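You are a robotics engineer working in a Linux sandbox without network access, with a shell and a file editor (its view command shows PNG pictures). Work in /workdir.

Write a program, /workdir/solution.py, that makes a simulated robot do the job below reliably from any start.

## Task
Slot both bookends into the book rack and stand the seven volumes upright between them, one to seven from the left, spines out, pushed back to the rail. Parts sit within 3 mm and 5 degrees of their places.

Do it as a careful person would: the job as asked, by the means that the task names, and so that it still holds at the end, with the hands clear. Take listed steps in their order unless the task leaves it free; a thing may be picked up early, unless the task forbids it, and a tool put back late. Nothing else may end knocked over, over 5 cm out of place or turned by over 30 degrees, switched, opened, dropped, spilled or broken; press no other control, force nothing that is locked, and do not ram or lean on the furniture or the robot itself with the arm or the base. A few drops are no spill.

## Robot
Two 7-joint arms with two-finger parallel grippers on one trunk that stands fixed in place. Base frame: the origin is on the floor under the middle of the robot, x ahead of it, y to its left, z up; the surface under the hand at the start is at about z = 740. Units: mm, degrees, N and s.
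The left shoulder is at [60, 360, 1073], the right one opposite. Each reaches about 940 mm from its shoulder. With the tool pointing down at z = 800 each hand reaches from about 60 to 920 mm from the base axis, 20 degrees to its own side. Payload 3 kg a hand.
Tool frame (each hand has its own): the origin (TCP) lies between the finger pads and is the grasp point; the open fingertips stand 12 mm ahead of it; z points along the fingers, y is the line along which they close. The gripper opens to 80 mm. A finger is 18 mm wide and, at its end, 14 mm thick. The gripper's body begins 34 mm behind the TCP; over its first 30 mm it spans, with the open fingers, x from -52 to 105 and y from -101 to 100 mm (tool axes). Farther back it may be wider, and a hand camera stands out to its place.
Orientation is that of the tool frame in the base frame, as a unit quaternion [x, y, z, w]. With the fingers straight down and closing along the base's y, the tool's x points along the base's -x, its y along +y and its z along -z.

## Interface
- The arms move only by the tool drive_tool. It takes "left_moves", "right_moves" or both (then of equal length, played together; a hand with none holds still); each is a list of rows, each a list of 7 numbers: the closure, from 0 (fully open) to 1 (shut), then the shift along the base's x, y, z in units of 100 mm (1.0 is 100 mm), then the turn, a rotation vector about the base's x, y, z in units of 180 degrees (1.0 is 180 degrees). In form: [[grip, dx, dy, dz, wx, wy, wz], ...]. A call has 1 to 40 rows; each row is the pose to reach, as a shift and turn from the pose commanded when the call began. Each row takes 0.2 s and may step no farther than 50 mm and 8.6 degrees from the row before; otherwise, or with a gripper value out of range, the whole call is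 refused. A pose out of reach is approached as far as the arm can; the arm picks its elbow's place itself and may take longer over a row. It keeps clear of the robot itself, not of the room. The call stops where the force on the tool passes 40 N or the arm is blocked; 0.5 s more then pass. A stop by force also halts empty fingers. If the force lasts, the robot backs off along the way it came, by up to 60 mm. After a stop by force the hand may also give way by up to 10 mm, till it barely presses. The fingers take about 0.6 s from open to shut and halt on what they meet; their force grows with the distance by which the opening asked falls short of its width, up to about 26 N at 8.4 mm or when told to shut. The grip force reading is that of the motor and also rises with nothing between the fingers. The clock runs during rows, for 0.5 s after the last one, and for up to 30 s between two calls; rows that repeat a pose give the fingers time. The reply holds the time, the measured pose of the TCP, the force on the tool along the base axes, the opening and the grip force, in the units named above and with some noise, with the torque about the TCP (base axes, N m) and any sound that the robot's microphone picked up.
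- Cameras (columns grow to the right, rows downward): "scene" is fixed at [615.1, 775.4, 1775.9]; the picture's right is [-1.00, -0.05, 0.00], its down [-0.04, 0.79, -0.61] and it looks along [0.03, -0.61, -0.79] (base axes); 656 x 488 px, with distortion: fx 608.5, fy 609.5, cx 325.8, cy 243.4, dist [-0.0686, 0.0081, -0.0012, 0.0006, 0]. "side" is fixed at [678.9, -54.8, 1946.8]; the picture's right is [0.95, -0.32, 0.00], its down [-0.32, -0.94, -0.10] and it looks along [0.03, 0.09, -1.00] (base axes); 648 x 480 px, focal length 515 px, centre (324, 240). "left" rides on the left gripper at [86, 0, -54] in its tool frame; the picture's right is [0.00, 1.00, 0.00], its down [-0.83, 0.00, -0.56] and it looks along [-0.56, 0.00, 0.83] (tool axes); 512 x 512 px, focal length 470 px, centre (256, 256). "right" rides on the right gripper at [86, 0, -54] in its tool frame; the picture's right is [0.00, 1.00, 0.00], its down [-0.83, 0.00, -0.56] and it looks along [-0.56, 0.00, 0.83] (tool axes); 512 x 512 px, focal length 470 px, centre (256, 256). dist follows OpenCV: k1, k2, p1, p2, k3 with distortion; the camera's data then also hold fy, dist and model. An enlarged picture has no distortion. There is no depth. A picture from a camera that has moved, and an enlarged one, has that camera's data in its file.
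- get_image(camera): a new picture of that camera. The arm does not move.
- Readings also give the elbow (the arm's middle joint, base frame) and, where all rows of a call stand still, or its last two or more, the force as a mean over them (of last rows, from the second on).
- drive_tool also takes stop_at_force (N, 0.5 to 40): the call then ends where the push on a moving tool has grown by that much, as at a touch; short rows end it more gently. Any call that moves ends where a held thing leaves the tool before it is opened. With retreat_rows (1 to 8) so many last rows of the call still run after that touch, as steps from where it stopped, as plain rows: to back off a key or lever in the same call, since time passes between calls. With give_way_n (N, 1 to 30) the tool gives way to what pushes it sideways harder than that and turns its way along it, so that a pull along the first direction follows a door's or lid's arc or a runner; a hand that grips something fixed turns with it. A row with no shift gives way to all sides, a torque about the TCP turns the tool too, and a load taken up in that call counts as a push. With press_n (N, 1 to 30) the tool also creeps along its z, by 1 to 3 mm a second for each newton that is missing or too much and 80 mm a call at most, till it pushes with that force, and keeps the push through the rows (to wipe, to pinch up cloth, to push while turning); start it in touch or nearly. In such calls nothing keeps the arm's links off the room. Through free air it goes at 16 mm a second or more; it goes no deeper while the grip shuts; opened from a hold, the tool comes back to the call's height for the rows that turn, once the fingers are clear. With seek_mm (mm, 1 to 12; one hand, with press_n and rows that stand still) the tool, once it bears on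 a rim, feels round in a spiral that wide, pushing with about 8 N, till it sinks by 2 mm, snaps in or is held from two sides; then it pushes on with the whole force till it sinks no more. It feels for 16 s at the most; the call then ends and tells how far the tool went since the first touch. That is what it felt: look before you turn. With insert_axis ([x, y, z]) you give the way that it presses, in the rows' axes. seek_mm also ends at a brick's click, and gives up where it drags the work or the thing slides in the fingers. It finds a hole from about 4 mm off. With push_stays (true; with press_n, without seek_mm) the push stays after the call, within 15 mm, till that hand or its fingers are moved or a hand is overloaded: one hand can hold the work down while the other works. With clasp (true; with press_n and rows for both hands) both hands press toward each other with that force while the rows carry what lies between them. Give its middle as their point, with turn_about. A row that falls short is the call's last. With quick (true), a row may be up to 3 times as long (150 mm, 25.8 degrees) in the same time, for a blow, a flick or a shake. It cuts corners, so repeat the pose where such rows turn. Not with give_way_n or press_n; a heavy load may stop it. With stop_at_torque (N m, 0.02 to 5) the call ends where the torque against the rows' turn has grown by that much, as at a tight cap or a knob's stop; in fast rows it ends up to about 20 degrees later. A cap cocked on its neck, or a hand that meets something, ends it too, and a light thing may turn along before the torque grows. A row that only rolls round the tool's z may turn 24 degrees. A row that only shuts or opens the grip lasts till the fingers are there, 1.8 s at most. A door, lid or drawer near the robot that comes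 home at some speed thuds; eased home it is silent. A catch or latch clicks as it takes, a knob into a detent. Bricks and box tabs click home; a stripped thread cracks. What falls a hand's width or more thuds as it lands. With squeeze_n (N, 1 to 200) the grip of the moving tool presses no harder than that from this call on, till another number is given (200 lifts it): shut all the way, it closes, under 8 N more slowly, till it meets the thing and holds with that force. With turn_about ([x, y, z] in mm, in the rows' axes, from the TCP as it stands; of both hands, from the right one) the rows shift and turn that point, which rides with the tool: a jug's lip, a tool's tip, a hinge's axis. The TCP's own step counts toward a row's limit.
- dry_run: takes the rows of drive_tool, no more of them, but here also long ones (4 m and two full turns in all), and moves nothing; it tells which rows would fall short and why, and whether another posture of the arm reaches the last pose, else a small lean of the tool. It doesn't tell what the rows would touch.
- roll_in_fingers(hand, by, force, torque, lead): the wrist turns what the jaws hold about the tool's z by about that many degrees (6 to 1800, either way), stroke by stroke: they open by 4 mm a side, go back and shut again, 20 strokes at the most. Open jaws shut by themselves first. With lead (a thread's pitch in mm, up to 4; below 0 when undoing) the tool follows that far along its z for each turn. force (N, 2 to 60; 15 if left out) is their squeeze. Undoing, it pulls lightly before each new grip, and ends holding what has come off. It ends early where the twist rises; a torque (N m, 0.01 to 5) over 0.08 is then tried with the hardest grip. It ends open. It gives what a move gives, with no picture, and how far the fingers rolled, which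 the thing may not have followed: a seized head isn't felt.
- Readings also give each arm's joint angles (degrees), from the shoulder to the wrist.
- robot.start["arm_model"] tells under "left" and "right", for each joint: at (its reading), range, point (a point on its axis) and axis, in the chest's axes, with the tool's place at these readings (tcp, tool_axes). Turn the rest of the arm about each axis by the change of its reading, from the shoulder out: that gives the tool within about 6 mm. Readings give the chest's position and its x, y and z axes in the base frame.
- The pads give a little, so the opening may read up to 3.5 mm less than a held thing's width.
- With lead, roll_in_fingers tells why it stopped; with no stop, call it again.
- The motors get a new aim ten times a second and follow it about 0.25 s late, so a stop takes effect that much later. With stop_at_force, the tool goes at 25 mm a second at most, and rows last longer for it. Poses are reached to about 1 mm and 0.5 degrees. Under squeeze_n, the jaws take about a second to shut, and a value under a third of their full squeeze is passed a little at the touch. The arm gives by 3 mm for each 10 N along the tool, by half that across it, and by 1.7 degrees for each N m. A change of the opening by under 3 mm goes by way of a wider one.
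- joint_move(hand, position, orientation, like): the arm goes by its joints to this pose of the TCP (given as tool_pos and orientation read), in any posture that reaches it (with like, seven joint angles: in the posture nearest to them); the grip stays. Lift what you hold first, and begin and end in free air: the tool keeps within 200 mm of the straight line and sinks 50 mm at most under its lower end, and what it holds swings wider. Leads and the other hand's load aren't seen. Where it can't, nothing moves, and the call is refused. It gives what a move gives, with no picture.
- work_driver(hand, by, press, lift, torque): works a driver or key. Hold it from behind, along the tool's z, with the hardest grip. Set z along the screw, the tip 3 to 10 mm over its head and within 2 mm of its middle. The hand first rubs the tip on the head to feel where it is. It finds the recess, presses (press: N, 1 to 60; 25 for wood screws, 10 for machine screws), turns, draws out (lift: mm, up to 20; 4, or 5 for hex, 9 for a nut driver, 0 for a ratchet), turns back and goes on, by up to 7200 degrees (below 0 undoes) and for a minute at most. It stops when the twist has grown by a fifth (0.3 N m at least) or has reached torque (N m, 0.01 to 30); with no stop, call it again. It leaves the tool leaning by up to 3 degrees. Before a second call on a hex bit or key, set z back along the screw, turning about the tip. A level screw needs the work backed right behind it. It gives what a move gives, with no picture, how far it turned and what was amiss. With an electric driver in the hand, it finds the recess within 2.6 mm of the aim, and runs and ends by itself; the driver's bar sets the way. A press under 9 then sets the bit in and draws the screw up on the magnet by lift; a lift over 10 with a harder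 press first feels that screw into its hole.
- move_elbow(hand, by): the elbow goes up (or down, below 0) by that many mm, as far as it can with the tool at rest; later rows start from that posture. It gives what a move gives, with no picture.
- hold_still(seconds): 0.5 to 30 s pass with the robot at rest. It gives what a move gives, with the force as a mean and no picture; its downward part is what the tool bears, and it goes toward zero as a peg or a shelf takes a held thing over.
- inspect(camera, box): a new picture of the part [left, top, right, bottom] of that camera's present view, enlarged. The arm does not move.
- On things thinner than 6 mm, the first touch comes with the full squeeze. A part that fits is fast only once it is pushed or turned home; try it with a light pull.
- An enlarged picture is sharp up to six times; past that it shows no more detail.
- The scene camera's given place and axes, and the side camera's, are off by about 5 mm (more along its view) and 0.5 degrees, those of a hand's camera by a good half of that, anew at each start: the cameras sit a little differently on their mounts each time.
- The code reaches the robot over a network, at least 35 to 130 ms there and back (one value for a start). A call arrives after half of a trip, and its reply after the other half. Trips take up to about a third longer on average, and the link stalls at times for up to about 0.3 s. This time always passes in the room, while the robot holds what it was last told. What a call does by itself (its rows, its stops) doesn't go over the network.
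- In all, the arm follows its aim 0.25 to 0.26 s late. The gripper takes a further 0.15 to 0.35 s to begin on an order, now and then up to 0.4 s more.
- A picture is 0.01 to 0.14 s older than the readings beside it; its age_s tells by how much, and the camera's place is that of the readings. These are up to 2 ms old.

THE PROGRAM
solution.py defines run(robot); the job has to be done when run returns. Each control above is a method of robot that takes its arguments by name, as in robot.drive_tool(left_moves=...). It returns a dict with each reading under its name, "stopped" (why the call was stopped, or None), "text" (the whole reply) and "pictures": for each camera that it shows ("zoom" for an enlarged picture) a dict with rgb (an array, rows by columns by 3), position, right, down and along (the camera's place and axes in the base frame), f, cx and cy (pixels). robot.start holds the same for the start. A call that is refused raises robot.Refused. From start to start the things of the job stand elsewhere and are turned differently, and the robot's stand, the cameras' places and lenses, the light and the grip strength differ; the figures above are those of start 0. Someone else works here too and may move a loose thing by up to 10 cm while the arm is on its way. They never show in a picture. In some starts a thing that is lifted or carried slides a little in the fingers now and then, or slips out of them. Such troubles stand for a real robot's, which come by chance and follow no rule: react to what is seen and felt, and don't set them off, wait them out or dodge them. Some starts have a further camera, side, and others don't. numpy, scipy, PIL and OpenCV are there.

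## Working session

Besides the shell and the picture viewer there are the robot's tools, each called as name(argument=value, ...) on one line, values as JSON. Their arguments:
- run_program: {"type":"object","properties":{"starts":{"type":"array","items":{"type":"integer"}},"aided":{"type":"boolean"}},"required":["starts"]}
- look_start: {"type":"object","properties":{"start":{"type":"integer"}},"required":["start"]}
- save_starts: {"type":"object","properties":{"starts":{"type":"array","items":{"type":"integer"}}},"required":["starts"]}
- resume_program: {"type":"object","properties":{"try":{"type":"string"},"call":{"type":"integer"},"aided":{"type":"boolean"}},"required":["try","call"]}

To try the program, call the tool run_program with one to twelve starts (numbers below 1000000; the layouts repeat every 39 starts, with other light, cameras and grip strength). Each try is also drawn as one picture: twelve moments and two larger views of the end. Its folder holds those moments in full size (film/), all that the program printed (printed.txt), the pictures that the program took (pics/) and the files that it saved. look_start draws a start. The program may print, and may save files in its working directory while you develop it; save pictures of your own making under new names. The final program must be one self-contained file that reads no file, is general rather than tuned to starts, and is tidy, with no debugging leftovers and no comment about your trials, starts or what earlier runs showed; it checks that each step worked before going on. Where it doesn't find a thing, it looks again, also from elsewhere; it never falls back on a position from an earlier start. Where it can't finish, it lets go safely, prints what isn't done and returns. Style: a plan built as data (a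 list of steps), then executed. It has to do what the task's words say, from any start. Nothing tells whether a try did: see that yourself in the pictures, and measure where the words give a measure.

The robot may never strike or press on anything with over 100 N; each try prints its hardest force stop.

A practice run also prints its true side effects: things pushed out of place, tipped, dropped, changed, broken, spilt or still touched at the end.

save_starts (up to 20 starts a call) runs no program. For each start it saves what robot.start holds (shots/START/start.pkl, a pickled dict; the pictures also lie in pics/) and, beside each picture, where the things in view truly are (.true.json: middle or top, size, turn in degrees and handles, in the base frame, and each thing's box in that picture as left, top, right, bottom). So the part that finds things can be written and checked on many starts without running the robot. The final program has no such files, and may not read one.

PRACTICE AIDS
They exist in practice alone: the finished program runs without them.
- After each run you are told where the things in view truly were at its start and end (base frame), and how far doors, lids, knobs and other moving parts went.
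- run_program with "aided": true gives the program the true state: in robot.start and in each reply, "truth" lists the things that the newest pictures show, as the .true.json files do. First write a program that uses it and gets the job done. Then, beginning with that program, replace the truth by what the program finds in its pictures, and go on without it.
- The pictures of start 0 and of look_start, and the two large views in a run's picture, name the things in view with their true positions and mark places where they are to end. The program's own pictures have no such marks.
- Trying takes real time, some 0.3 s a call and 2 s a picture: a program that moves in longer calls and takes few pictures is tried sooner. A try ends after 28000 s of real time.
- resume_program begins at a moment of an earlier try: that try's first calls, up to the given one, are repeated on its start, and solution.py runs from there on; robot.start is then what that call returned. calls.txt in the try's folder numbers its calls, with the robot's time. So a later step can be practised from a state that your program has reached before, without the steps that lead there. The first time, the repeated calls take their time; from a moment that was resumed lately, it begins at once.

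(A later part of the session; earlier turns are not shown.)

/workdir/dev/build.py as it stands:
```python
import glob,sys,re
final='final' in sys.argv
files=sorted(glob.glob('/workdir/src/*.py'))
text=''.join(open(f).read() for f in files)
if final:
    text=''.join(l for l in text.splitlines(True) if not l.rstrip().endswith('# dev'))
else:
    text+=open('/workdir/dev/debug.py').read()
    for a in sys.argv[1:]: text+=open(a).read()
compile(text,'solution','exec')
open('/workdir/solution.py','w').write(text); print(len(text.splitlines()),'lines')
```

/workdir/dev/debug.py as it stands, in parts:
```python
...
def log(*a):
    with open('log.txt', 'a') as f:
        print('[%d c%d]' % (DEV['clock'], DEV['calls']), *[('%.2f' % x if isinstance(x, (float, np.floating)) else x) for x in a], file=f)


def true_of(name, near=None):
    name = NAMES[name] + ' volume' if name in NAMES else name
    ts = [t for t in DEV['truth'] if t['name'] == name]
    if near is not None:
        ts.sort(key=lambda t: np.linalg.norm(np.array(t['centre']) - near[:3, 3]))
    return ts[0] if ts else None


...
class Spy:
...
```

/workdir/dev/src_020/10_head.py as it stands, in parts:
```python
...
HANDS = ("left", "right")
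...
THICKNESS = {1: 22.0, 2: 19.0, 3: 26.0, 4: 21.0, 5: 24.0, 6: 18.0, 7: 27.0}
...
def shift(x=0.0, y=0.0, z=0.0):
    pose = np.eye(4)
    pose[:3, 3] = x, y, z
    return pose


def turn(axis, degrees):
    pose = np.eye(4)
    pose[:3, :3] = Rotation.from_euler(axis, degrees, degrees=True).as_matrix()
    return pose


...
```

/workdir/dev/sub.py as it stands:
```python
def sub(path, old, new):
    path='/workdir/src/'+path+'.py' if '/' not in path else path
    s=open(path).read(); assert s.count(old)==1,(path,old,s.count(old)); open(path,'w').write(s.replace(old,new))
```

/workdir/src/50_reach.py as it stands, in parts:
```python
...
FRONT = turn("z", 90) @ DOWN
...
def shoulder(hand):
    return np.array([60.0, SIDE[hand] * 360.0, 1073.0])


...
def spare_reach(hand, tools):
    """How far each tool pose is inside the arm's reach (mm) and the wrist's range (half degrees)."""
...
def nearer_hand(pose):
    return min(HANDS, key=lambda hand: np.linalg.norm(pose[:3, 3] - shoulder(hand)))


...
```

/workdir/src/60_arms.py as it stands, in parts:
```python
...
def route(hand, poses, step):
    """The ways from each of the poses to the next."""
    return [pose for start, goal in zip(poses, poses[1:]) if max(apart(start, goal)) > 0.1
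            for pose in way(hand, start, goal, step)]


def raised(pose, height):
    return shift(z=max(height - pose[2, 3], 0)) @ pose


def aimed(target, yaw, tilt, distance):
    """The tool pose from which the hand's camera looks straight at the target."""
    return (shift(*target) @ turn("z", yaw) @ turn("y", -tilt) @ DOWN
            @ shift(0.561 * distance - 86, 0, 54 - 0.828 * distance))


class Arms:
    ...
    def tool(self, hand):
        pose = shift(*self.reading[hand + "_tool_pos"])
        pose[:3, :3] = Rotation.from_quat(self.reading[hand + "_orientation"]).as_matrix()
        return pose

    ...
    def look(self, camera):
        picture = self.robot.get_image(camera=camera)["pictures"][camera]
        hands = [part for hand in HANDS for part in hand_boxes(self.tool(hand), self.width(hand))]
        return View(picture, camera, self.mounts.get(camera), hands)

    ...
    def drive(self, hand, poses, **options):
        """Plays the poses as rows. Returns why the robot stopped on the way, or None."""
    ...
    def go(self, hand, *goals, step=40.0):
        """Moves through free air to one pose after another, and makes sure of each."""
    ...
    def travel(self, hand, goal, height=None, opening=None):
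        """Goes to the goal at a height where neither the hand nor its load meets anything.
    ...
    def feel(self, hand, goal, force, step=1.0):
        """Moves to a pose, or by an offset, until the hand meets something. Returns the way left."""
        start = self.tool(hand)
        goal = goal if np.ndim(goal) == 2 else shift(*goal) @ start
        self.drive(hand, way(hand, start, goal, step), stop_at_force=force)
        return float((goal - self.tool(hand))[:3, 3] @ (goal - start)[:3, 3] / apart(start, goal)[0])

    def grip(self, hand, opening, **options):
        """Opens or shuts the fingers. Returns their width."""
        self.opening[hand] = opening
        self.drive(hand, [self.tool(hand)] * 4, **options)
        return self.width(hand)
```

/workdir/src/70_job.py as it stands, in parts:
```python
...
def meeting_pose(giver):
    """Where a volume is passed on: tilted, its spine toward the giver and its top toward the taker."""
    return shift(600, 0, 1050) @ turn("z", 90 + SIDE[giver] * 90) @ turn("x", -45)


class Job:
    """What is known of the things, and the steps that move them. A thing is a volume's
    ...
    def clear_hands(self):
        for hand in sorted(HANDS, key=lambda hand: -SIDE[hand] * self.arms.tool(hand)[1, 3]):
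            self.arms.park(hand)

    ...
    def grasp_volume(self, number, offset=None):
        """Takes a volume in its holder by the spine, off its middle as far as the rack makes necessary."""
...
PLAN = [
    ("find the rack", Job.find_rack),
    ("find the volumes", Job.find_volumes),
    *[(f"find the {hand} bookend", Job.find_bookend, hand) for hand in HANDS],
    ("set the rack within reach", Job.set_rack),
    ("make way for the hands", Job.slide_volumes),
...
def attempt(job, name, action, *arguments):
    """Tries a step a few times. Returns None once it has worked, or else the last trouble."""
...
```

```bash
cd /workdir; sed -n 154,162p runs/025_start158/replies.txt | cut -c1-230; echo; sed -n 557,566p runs/025_start170/replies.txt | cut -c1-230; echo; sed -n 462,469p runs/025_start162/replies.txt | cut -c1-230; ls runs/025_start158/pics | head -60 | tr '\n' ' '; cat dev/which.py; cat dev/sheet.py
```

```text
154 None get_image right 
155 314.6 drive_tool  ('r', 24, [544.1, -273.9, 830.6], 'w', 26.4, 0.0, 'F', [0.0, -0.6, 1.0], 'T', [-0.01, -0.01, 0.01]) 
156 316.4 drive_tool  ('r', 4, [544.1, -274.4, 830.7], 'w', 21.8, 32.9, 'F', [0.2, -0.4, 0.3], 'T', [0.0, 0.0, -0.03]) 
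157 318.1 drive_tool  ('r', 6, [544.6, -274.8, 870.2], 'w', 21.6, 32.6, 'F', [0.1, 0.3, -1.6], 'T', [-0.02, -0.01, -0.01]) 
158 319.0 move_elbow  
159 321.2 drive_tool  ('r', 8, [545.2, -273.9, 1039.8], 'w', 21.6, 32.9, 'F', [-0.7, 0.1, -2.7], 'T', [-0.03, 0.02, 0.02]) 
160 323.0 drive_tool  ('r', 22, [558.6, -213.0, 1050.2], 'w', 0.0, 25.1, 'F', [-1.1, 0.0, 0.0], 'T', [0.02, 0.02, 0.04]) stopped in row 7 (right hand): the held thing left the tool; the comma
161 None get_image scene 
162 324.0 move_elbow  

557 1385.3 drive_tool  ('l', 2, [675.9, 88.4, 963.8], 'w', 29.1, 0.1, 'F', [-0.9, 0.4, -0.5], 'T', [0.02, -0.04, 0.01]) 
558 1386.6 drive_tool  ('l', 4, [674.8, 88.9, 877.7], 'w', 29.1, 0.0, 'F', [-0.1, -0.9, -0.9], 'T', [0.05, -0.06, -0.02]) 
559 1387.4 drive_tool  ('l', 1, [675.7, 89.0, 877.5], 'w', 29.1, 0.0, 'F', [0.3, 0.6, -0.2], 'T', [0.02, 0.0, -0.01]) 
560 None get_image left 
561 1393.4 drive_tool  ('l', 25, [675.7, 87.6, 828.2], 'w', 29.1, 0.0, 'F', [-0.7, 0.1, -0.2], 'T', [-0.02, -0.05, -0.01]) 
562 1395.0 drive_tool  ('l', 4, [675.7, 87.5, 828.3], 'w', 23.8, 24.7, 'F', [0.4, -0.1, 0.5], 'T', [0.0, 0.0, 0.01]) 
563 1396.7 drive_tool  ('l', 6, [675.8, 87.6, 868.7], 'w', 23.8, 25.4, 'F', [-0.3, -0.4, -2.3], 'T', [0.01, -0.02, 0.02]) 
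564 1398.7 drive_tool  ('l', 8, [676.2, 88.8, 1006.8], 'w', 0.0, 19.7, 'F', [-1.0, 0.3, 1.3], 'T', [-0.05, -0.04, 0.0]) stopped in row 7 (left hand): the held thing left the tool; the comman
565 None get_image scene 
566 1402.0 drive_tool  ('l', 13, [399.5, 428.1, 1097.5], 'w', 0.0, 19.4, 'F', [0.2, -0.2, -0.2], 'T', [0.0, -0.02, -0.01]) 

462 None get_image right 
463 952.9 drive_tool  ('r', 25, [672.0, -158.0, 828.9], 'w', 22.9, 0.1, 'F', [-0.1, 0.0, -0.3], 'T', [-0.03, 0.0, 0.02]) 
464 954.6 drive_tool  ('r', 4, [671.2, -157.5, 829.0], 'w', 17.9, 34.1, 'F', [-0.3, -0.8, -0.1], 'T', [-0.04, 0.03, -0.05]) 
465 956.4 drive_tool  ('r', 6, [671.8, -157.5, 870.0], 'w', 0.2, 26.2, 'F', [0.0, -1.1, 0.2], 'T', [0.01, 0.03, -0.03]) 
466 957.3 move_elbow  
467 958.1 drive_tool  ('r', 6, [671.6, -157.6, 870.8], 'w', 0.2, 26.9, 'F', [-0.9, 0.3, 1.2], 'T', [0.01, -0.02, 0.02]) stopped in row 1 (right hand): the held thing left the tool; the comma
468 None get_image scene 
469 959.2 drive_tool  ('l', 2, [400.1, 430.4, 1099.2], 'w', 80.2, 0.1, 'F', [-0.7, -0.5, -0.1], 'T', [0.02, -0.02, -0.01]) 
000_left.json 000_left.png 000_right.json 000_right.png 000_scene.json 000_scene.png 000_side.json 000_side.png 003_scene.json 003_scene.png 007_left.json 007_left.png 009_left.json 009_left.png 011_left.json 011_left.png 016_right.json 016_right.png 020_right.json 020_right.png 022_right.json 022_right.png 027_left.json 027_left.png 033_right.json 033_right.png 037_left.json 037_left.png 041_right.json 041_right.png 068_left.json 068_left.png 071_left.json 071_left.png 073_left.json 073_left.png 080_right.json 080_right.png 083_right.json 083_right.png 085_right.json 085_right.png 090_left.json 090_left.png 106_left.json 106_left.png 110_left.json 110_left.png 116_left.json 116_left.png 132_left.json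 132_left.png 138_right.json 138_right.png 152_right.json 152_right.png 156_right.json 156_right.png 162_right.json 162_right.png import sys,glob,re
def which(d,pat):
    calls=[int(l.split()[0]) for l in open(d+'/replies.txt') if 'get_image' in l]
    fs=[x for x in sorted(glob.glob(d+'/pics/*.png'),key=lambda f:int(f.split('/')[-1].split('_')[0])) if '/000_' not in x]
    return [fs[max(i for i,c in enumerate(calls) if c<=int(m.group(1)))] for m in re.finditer(r'c(\d+)\] +'+pat,open(d+'/log.txt').read())]
if __name__=='__main__': print(*which(sys.argv[1],sys.argv[2]))
import sys,pickle,numpy as np,cv2
from PIL import Image
d=sys.argv[1]; names=sys.argv[3:]; cols=int(sys.argv[2])
ims=[]
for n in names:
    im=np.array(Image.open(f'{d}/{n}').convert('RGB')) if n.endswith(('.png','.jpg')) else pickle.load(open(f'{d}/{n}.pkl','rb'))[0]['rgb']
    ims.append(cv2.resize(im,(512,512)))
while len(ims)%cols: ims.append(np.zeros_like(ims[0]))
Image.fromarray(np.vstack([np.hstack(ims[i:i+cols]) for i in range(0,len(ims),cols)])).save('/workdir/pics/a.png')
```

View /workdir/runs/025_start158/film.png

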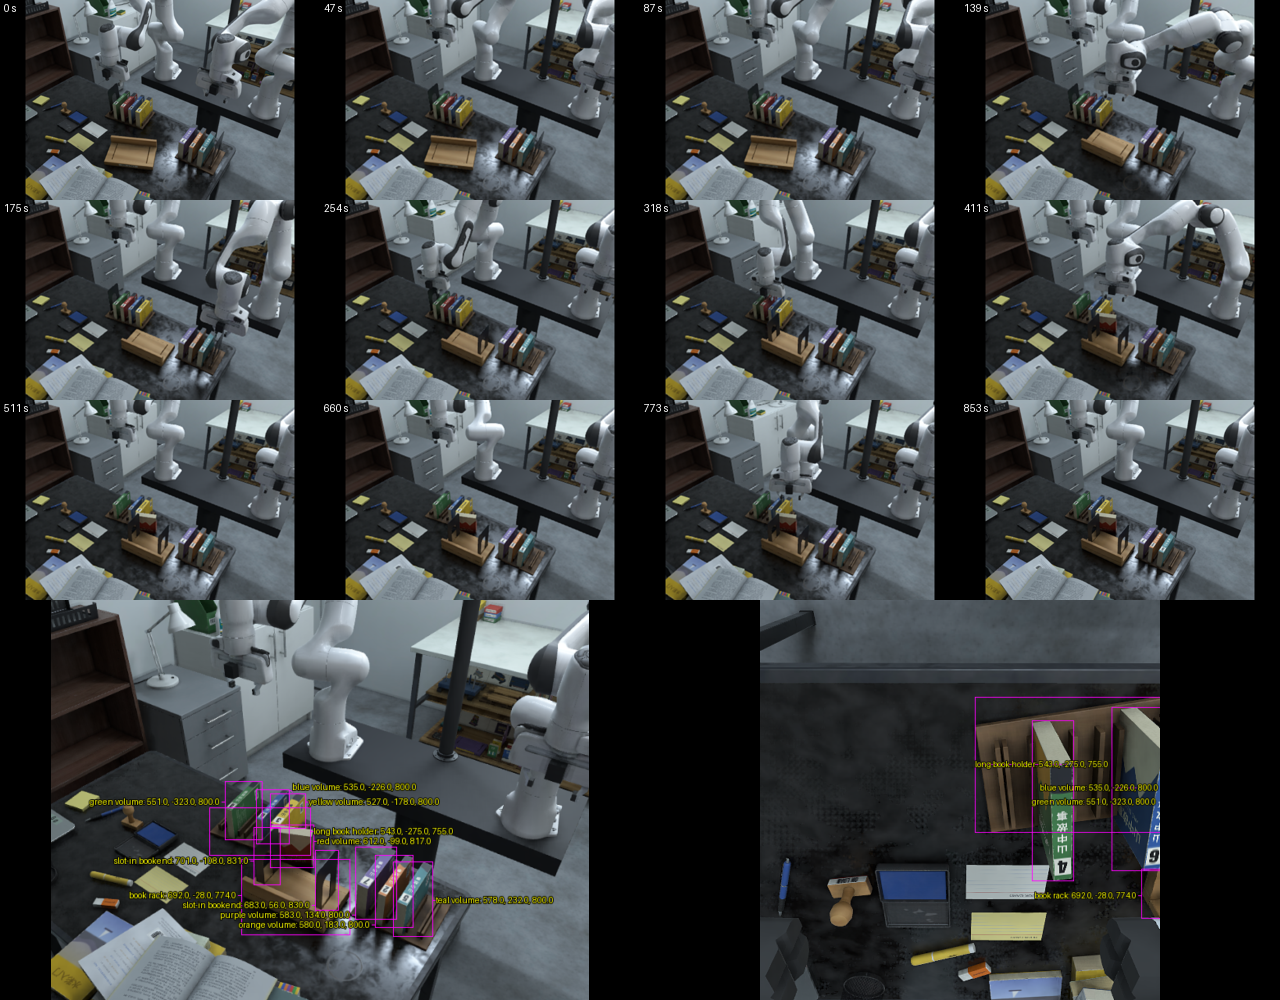

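```bash
cd /workdir; python - <<'E'
import glob,re,numpy as np
rows=[]
for d in sorted(glob.glob('runs/02[15]_start*')):
    r=[]
    for l in open(d+'/log.txt'):
        m=re.match(r'\[.*?\] volume (\d) .*MISS \[(.*?)\] yaw (\S+) tilt 90',l)
        if m:
            v=np.array(m.group(2).split(),float)
            if abs(v[2])<2: r.append((int(m.group(1)),*v[:2]))
    r=np.array(r)
    if len(r):
        rows+=list(r); L=np.isin(r[:,0],(2,5,7))
        print(d[5:],'L',r[L,1:].mean(0).round(1) if L.any() else '','R',r[~L,1:].mean(0).round(1))
rows=np.array(rows)
for n in range(1,8): print(n,rows[rows[:,0]==n,1:].mean(0).round(2),rows[rows[:,0]==n,1:].std(0).round(2))
E
python dev/sheet.py runs/025_start170 2 $(python dev/which.py runs/025_start170 'reseat' | sed 's/runs.025_start170.//g') film/$(ls runs/025_start170/film | tail -1); ls runs/025_start170/film | tail -4
```

```text
021_start117 L [-0.4 -1.2] R [-0.7  0.2]
021_start125 L  R [-0.2  0.6]
021_start127 L [ 0.4 -1.1] R [-0.2  0.4]
021_start130 L [ 0.7 -0.9] R [0.2 0.4]
021_start131 L [0.3 0.5] R [-0.5  0.1]
021_start135 L [0.6 0.2] R [0.1 0.3]
021_start138 L [-0.3 -0.7] R [-0.2  0.6]
021_start139 L [-0.1 -0.5] R [-0.4  0.4]
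021_start142 L [-0.   0.7] R [-0.4  1. ]
021_start145 L [-0.  -0.6] R [0.1 0.6]
021_start151 L [0.4 0.3] R [0.6 0.6]
025_start157 L [-0.7  0.4] R [-0.5  1.1]
025_start158 L  R [0.3 0.4]
025_start159 L [-0.5  0.8] R [0.5 1.3]
025_start162 L [-0.1  1.6] R [-0.2  0.9]
025_start170 L [0.5 0.3] R [-0.1  1. ]
025_start175 L [0.  0.6] R [0.2 0.2]
025_start185 L [-0.  -0.2] R [-0.4  1. ]
025_start188 L [-0.3 -0. ] R [-0.6  0.8]
025_start189 L [-0.3 -0.4] R [-0.7  0.1]
025_start192 L [-0.3  0. ] R [0.2 0.6]
025_start193 L [-0.3 -0.6] R [-0.3 -0.3]
1 [-0.15  0.64] [0.46 0.4 ]
2 [ 0.01 -0.09] [0.51 0.71]
3 [-0.25  0.51] [0.34 0.41]
4 [-0.12  0.48] [0.5  0.52]
5 [0.03 0.12] [0.49 0.81]
6 [-0.14  0.6 ] [0.53 0.54]
7 [-0.1  -0.03] [0.44 0.74]
08_1110s.png
09_1367s.png
10_1539s.png
11_1683s.png
```

View /workdir/pics/a.png

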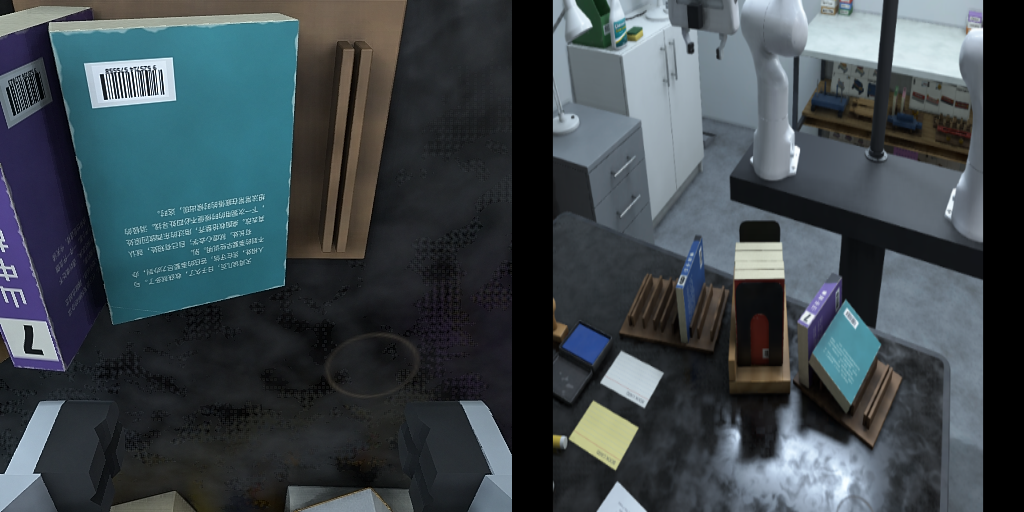

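```bash
cd /workdir; cp -r src dev/src_025; cat dev/sub.py; python - <<'E'
import sys; sys.path.insert(0,'dev')
from sub import sub
sub('50_reach','''def grid_points(''','''def within_reach(hand, tool):
    """The pose, drawn a little toward the shoulder if the hand does not reach it otherwise."""
    inward = (shoulder(hand) - tool[:3, 3]) * (1, 1, 0)
    nearer = (shift(*part * inward) @ tool for part in np.arange(0, 0.12, 0.005))
    return next((pose for pose in nearer if spare_reach(hand, pose) > 6), tool)


def grid_points(''')
sub('60_arms','''        self.go(hand, raised(self.tool(hand), height or clear), step=step)
        if opening is not None:
            self.opening[hand] = opening
        self.go(hand, raised(goal, height or clear), goal, step=step)
''','''        start, end = (within_reach(hand, raised(pose, height or clear)) for pose in (self.tool(hand), goal))
        self.go(hand, start, step=step)
        if opening is not None:
            self.opening[hand] = opening
        self.go(hand, end, goal, step=step)
''')
sub('70_job','''                tool = guess @ shift(-outward * 40, 0, 200) @ turn("z", -outward * yaw) @ FRONT
''','''                tool = within_reach(hand, guess @ shift(-outward * 40, 0, 200) @ turn("z", -outward * yaw) @ FRONT)
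''')
sub('70_job','''            arms.drive(hand, route(hand, [arms.tool(hand), *(path @ grip)], 16 if lifted else 8))
''','''            poses = route(hand, [arms.tool(hand), *(path @ grip)], 16 if lifted else 5)
            arms.drive(hand, poses, **{} if lifted else {"stop_at_force": 22})
''')
sub('70_job','''        left = arms.feel(hand, (pose @ grip - start)[:3, 3], 6, 2)
        width = arms.grip(hand, 0) if left < 16 else 0
''','''        for aside in (0, 2.2, -2.2):
            if aside:
                arms.go(hand, arms.tool(hand) @ shift(z=-6), start @ shift(0, aside, 5))
            left = arms.feel(hand, (pose @ grip @ shift(y=aside) - arms.tool(hand))[:3, 3], 6, 2)
            if left < 16:
                break
        width = arms.grip(hand, 0) if left < 16 else 0
''')
sub('70_job','''        log("  take", thing, left,''','''        log("  take", thing, aside, left,''')
E
grep -h "  take" runs/025_start*/log.txt | awk '{print $5}' | sort -n | uniq -c | awk '{printf "%s ", $2}' | tail -c 400; echo; grep -n -A12 "== stand volume 1" runs/025_start170/log.txt | cut -c1-200; sed -n 384,391p runs/025_start170/replies.txt | cut -c1-200
```

```text
def sub(path, old, new):
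    path='/workdir/src/'+path+'.py' if '/' not in path else path
    s=open(path).read(); assert s.count(old)==1,(path,old,s.count(old)); open(path,'w').write(s.replace(old,new))
0.29 -0.25 -0.22 -0.20 -0.17 -0.15 -0.13 -0.12 -0.10 -0.09 -0.06 -0.04 -0.01 -0.00 0.01 0.03 0.04 0.09 0.10 0.16 0.18 0.19 0.20 0.21 0.22 0.24 0.27 0.29 0.30 0.33 0.37 0.39 0.40 0.41 0.42 0.45 0.46 0.49 0.50 0.51 0.58 0.59 0.60 0.62 0.63 0.66 0.69 0.71 0.76 0.78 0.80 0.81 0.82 0.86 0.90 0.93 1.00 1.05 1.09 1.10 1.22 1.39 1.40 1.41 1.44 1.50 1.51 1.60 1.77 1.79 1.89 1.90 1.96 2.01 2.07 36.21 36.42 
72:[940 c366] == stand volume 1
73-[945 c369] volume 1 0.00 0.91 0.91 [ 0.2 -0.5  0.2] MISS [-0.5  0.9  0.5] yaw 0.6 tilt 90
74-[949 c372]   again 0.99
75-[957 c374]   take 1 0.29 22.00 [-0.3, -1.2, 0.4] [-0.08, -0.01, 0.0]
76-[971 c381]   hold 0.94 [-0.8 -1.3  0.8  0.5] 22.00 MISS [ 1.   0.2 -2. ] yaw 0.1 tilt 45
77-[984 c384]   take 1 0.66 21.90 [-1.8, -0.1, -0.1] [-0.05, 0.03, -0.04]
78-[999 c390] TROUBLE the left hand does not reach [ 695.  -69. 1075.] 
79-[1014 c400] measure 3 [ 662.  -157.4  740.  -157.1] 0.96 MISS [-0.   1.6  0. ] yaw -0.1 tilt 0 [-0.9  0.   2.3  0.1 -0.  -0.3] [ 2.2 -0.8  1.9 -0.  -0.1 -0.1]
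80-[1025 c404]   hold 0.97 [ 0.8  1.2 -0.4  0.2] 21.90 MISS [ 1.2  0.4 -1.2] yaw -0.3 tilt 0
81-[1025 c404]   rack [-0.2  0.5 -0. ] 1.00 MISS [0.3 1.2 0. ] yaw -0.1 tilt 0
82-[1046 c409]   down 8.60 [-0.8  0.3 -0.7] [-0.2, -0.4, 0.1] [0.08, 0.06, 0.04]
83-[1060 c414]   push 0.81 [0.0, 0.9, -0.5]
84-[1061 c415]   push 4.62 [0.2, -0.2, 0.4]
384 984.1 drive_tool  ('l', 4, [599.8, 10.4, 1112.0], 'w', 21.9, 24.7, 'F', [-1.8, -0.1, -0.1], 'T', [-0.05, 0.03, -0.04]) 
385 985.9 drive_tool  ('r', 4, [599.5, -19.5, 1071.4], 'w', 43.7, 0.1, 'F', [0.7, 0.5, 0.8], 'T', [0.01, 0.01, -0.02]) 
386 987.4 drive_tool  ('r', 4, [600.0, -91.6, 1142.4], 'w', 43.7, 0.2, 'F', [0.2, 0.4, 0.8], 'T', [-0.01, 0.01, 0.01]) 
387 992.2 drive_tool  ('r', 21, [398.9, -430.0, 1099.2], 'w', 43.7, 0.0, 'F', [0.4, 0.8, 0.4], 'T', [0.0, -0.02, 0.0]) 
388 997.4 drive_tool  ('l', 20, [646.5, -30.1, 1092.9], 'w', 21.9, 24.9, 'F', [0.0, -0.3, -0.5], 'T', [-0.04, 0.06, -0.04]) 
389 998.2 drive_tool  ('l', 17, [646.4, -30.1, 1091.6], 'w', 21.9, 25.5, 'F', [0.0, 0.5, -0.2], 'T', [-0.03, 0.02, 0.0]) 
390 999.3 drive_tool  ('l', 17, [646.8, -30.8, 1090.5], 'w', 21.9, 25.4, 'F', [-0.4, 0.2, 0.6], 'T', [0.02, 0.05, 0.0]) 
391 None get_image scene 
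```

```bash
cd /workdir; sed -n 391,404p runs/025_start170/replies.txt | cut -c1-200; grep -c . runs/025_start170/calls.txt; sed -n 388,390p runs/025_start170/calls.txt; grep -h "  stands" runs/025_start*/log.txt | sed 's/.*stands//' | awk '{print}' | python -c "
import sys,re,numpy as np
v=[]
for l in sys.stdin:
    m=re.match(r' (\d) (\S+) \[(.*?)\]',l); v.append([float(m.group(2)),*map(float,m.group(3).split())])
v=np.array(v); print(len(v),np.percentile(v,[0,2,10,50,90,98,100],axis=0).round(2))"
```

```text
391 None get_image scene 
392 1004.5 drive_tool  ('l', 22, [399.6, 429.3, 1100.4], 'w', 21.9, 25.0, 'F', [-0.1, 0.7, 0.6], 'T', [-0.02, 0.07, -0.01]) 
393 1005.9 move_elbow  
394 1006.8 move_elbow  
395 1009.7 drive_tool  ('r', 11, [551.0, -116.3, 977.9], 'w', 79.6, 0.0, 'F', [0.4, 0.0, -0.4], 'T', [-0.03, 0.01, 0.04]) 
396 None get_image right 
397 1012.3 drive_tool  ('r', 9, [560.4, -216.0, 977.6], 'w', 79.6, 0.1, 'F', [0.3, 0.4, -0.5], 'T', [-0.01, 0.0, -0.01]) 
398 None get_image right 
399 1014.7 drive_tool  ('r', 9, [641.9, -273.8, 977.3], 'w', 79.6, 0.0, 'F', [0.0, 0.3, 0.2], 'T', [0.02, -0.02, 0.0]) 
400 None get_image right 
401 1018.6 drive_tool  ('r', 14, [400.3, -428.4, 1101.0], 'w', 79.6, 0.0, 'F', [0.1, 0.5, 0.6], 'T', [0.04, 0.01, 0.0]) 
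402 1020.2 move_elbow  
403 1025.8 drive_tool  ('l', 25, [694.7, -69.5, 1074.2], 'w', 21.9, 25.3, 'F', [0.1, -0.4, -0.5], 'T', [0.05, 0.05, -0.02]) 
404 None get_image left 
681
388 997.4 s drive_tool
389 998.2 s drive_tool
390 999.3 s drive_tool
146 [[ 0.8  -2.4  -2.8  -0.5 ]
 [ 0.87 -1.92 -1.81 -0.4 ]
 [ 0.93 -1.5  -1.35 -0.3 ]
 [ 0.97 -0.6  -0.4   0.  ]
 [ 0.98  0.45  0.4   0.2 ]
 [ 0.98  0.92  0.8   0.3 ]
 [ 0.99  1.8   1.1   0.4 ]]
```

```bash
cd /workdir; cat > dev/x2.py <<'E'


def run(robot):
    import pickle
    job = Job(Spy(robot))
    arms = job.arms
    rng = np.random.default_rng(int(abs(robot.start['pictures']['scene']['position'][0]) * 1000))
    first = int(rng.integers(1, 5))
    log('first', first)
    for step in PLAN:
        if step[0] == f'stand volume {first}':
            break
        if attempt(job, *step):
            return
    for number in range(first, 8):
        try:
            hand = job.grasp_volume(number)
        except Trouble as e:
            log('skip', number, e)
            continue
        grip = job.held[number][1]
        tool = arms.tool(hand)
        poses = route(hand, [tool, raised(tool, 1040), meeting_pose(hand) @ grip], 25)
        k = int(rng.integers(2, min(len(poses) - 4, 22)))
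        arms.drive(hand, poses[:max(k - 4, 1)])
        rows = arms.rows(hand, poses[max(k - 4, 1):k + 3])
        for row in rows[hand + '_moves'][min(k - 1, 4) - 2:]:
            row[0] = 1 - (THICKNESS[number] + 8) / 80
        arms.reading = arms.robot.drive_tool(**rows)
        del job.held[number]
        arms.grip(hand, 60)
        job.clear_hands()
        arms.look('scene')
        t = true_of(number)
        log('DROP', number, k, poses[k][:3, 3], t and (t['centre'], t.get('yaw'), t.get('tilt')), 'home', job.stored[number][:3, 3])
        if t and t['centre'][2] > 700:
            pics = []
            h = nearer_hand(shift(*t['centre']))
            for yaw in (-45, 0, 45):
                pose = aimed(t['centre'], yaw, 15, 380)
                pose = within_reach(h, pose)
                if spare_reach(h, pose) > 5:
                    try:
                        arms.travel(h, pose, opening=80)
                    except Trouble:
                        continue
                    r = arms.robot.get_image(camera=h)
                    pics.append((r['pictures'][h], r.get('truth'), h, arms.mounts[h], [arms.tool(x) for x in HANDS]))
            pickle.dump(dict(pics=pics, rack=job.rack, stored=job.stored, placed=job.placed, truth=t), open(f'drop{number}.pkl', 'wb'))
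            job.clear_hands()
E
python dev/build.py dev/x2.py
```

```text
1663 lines
```

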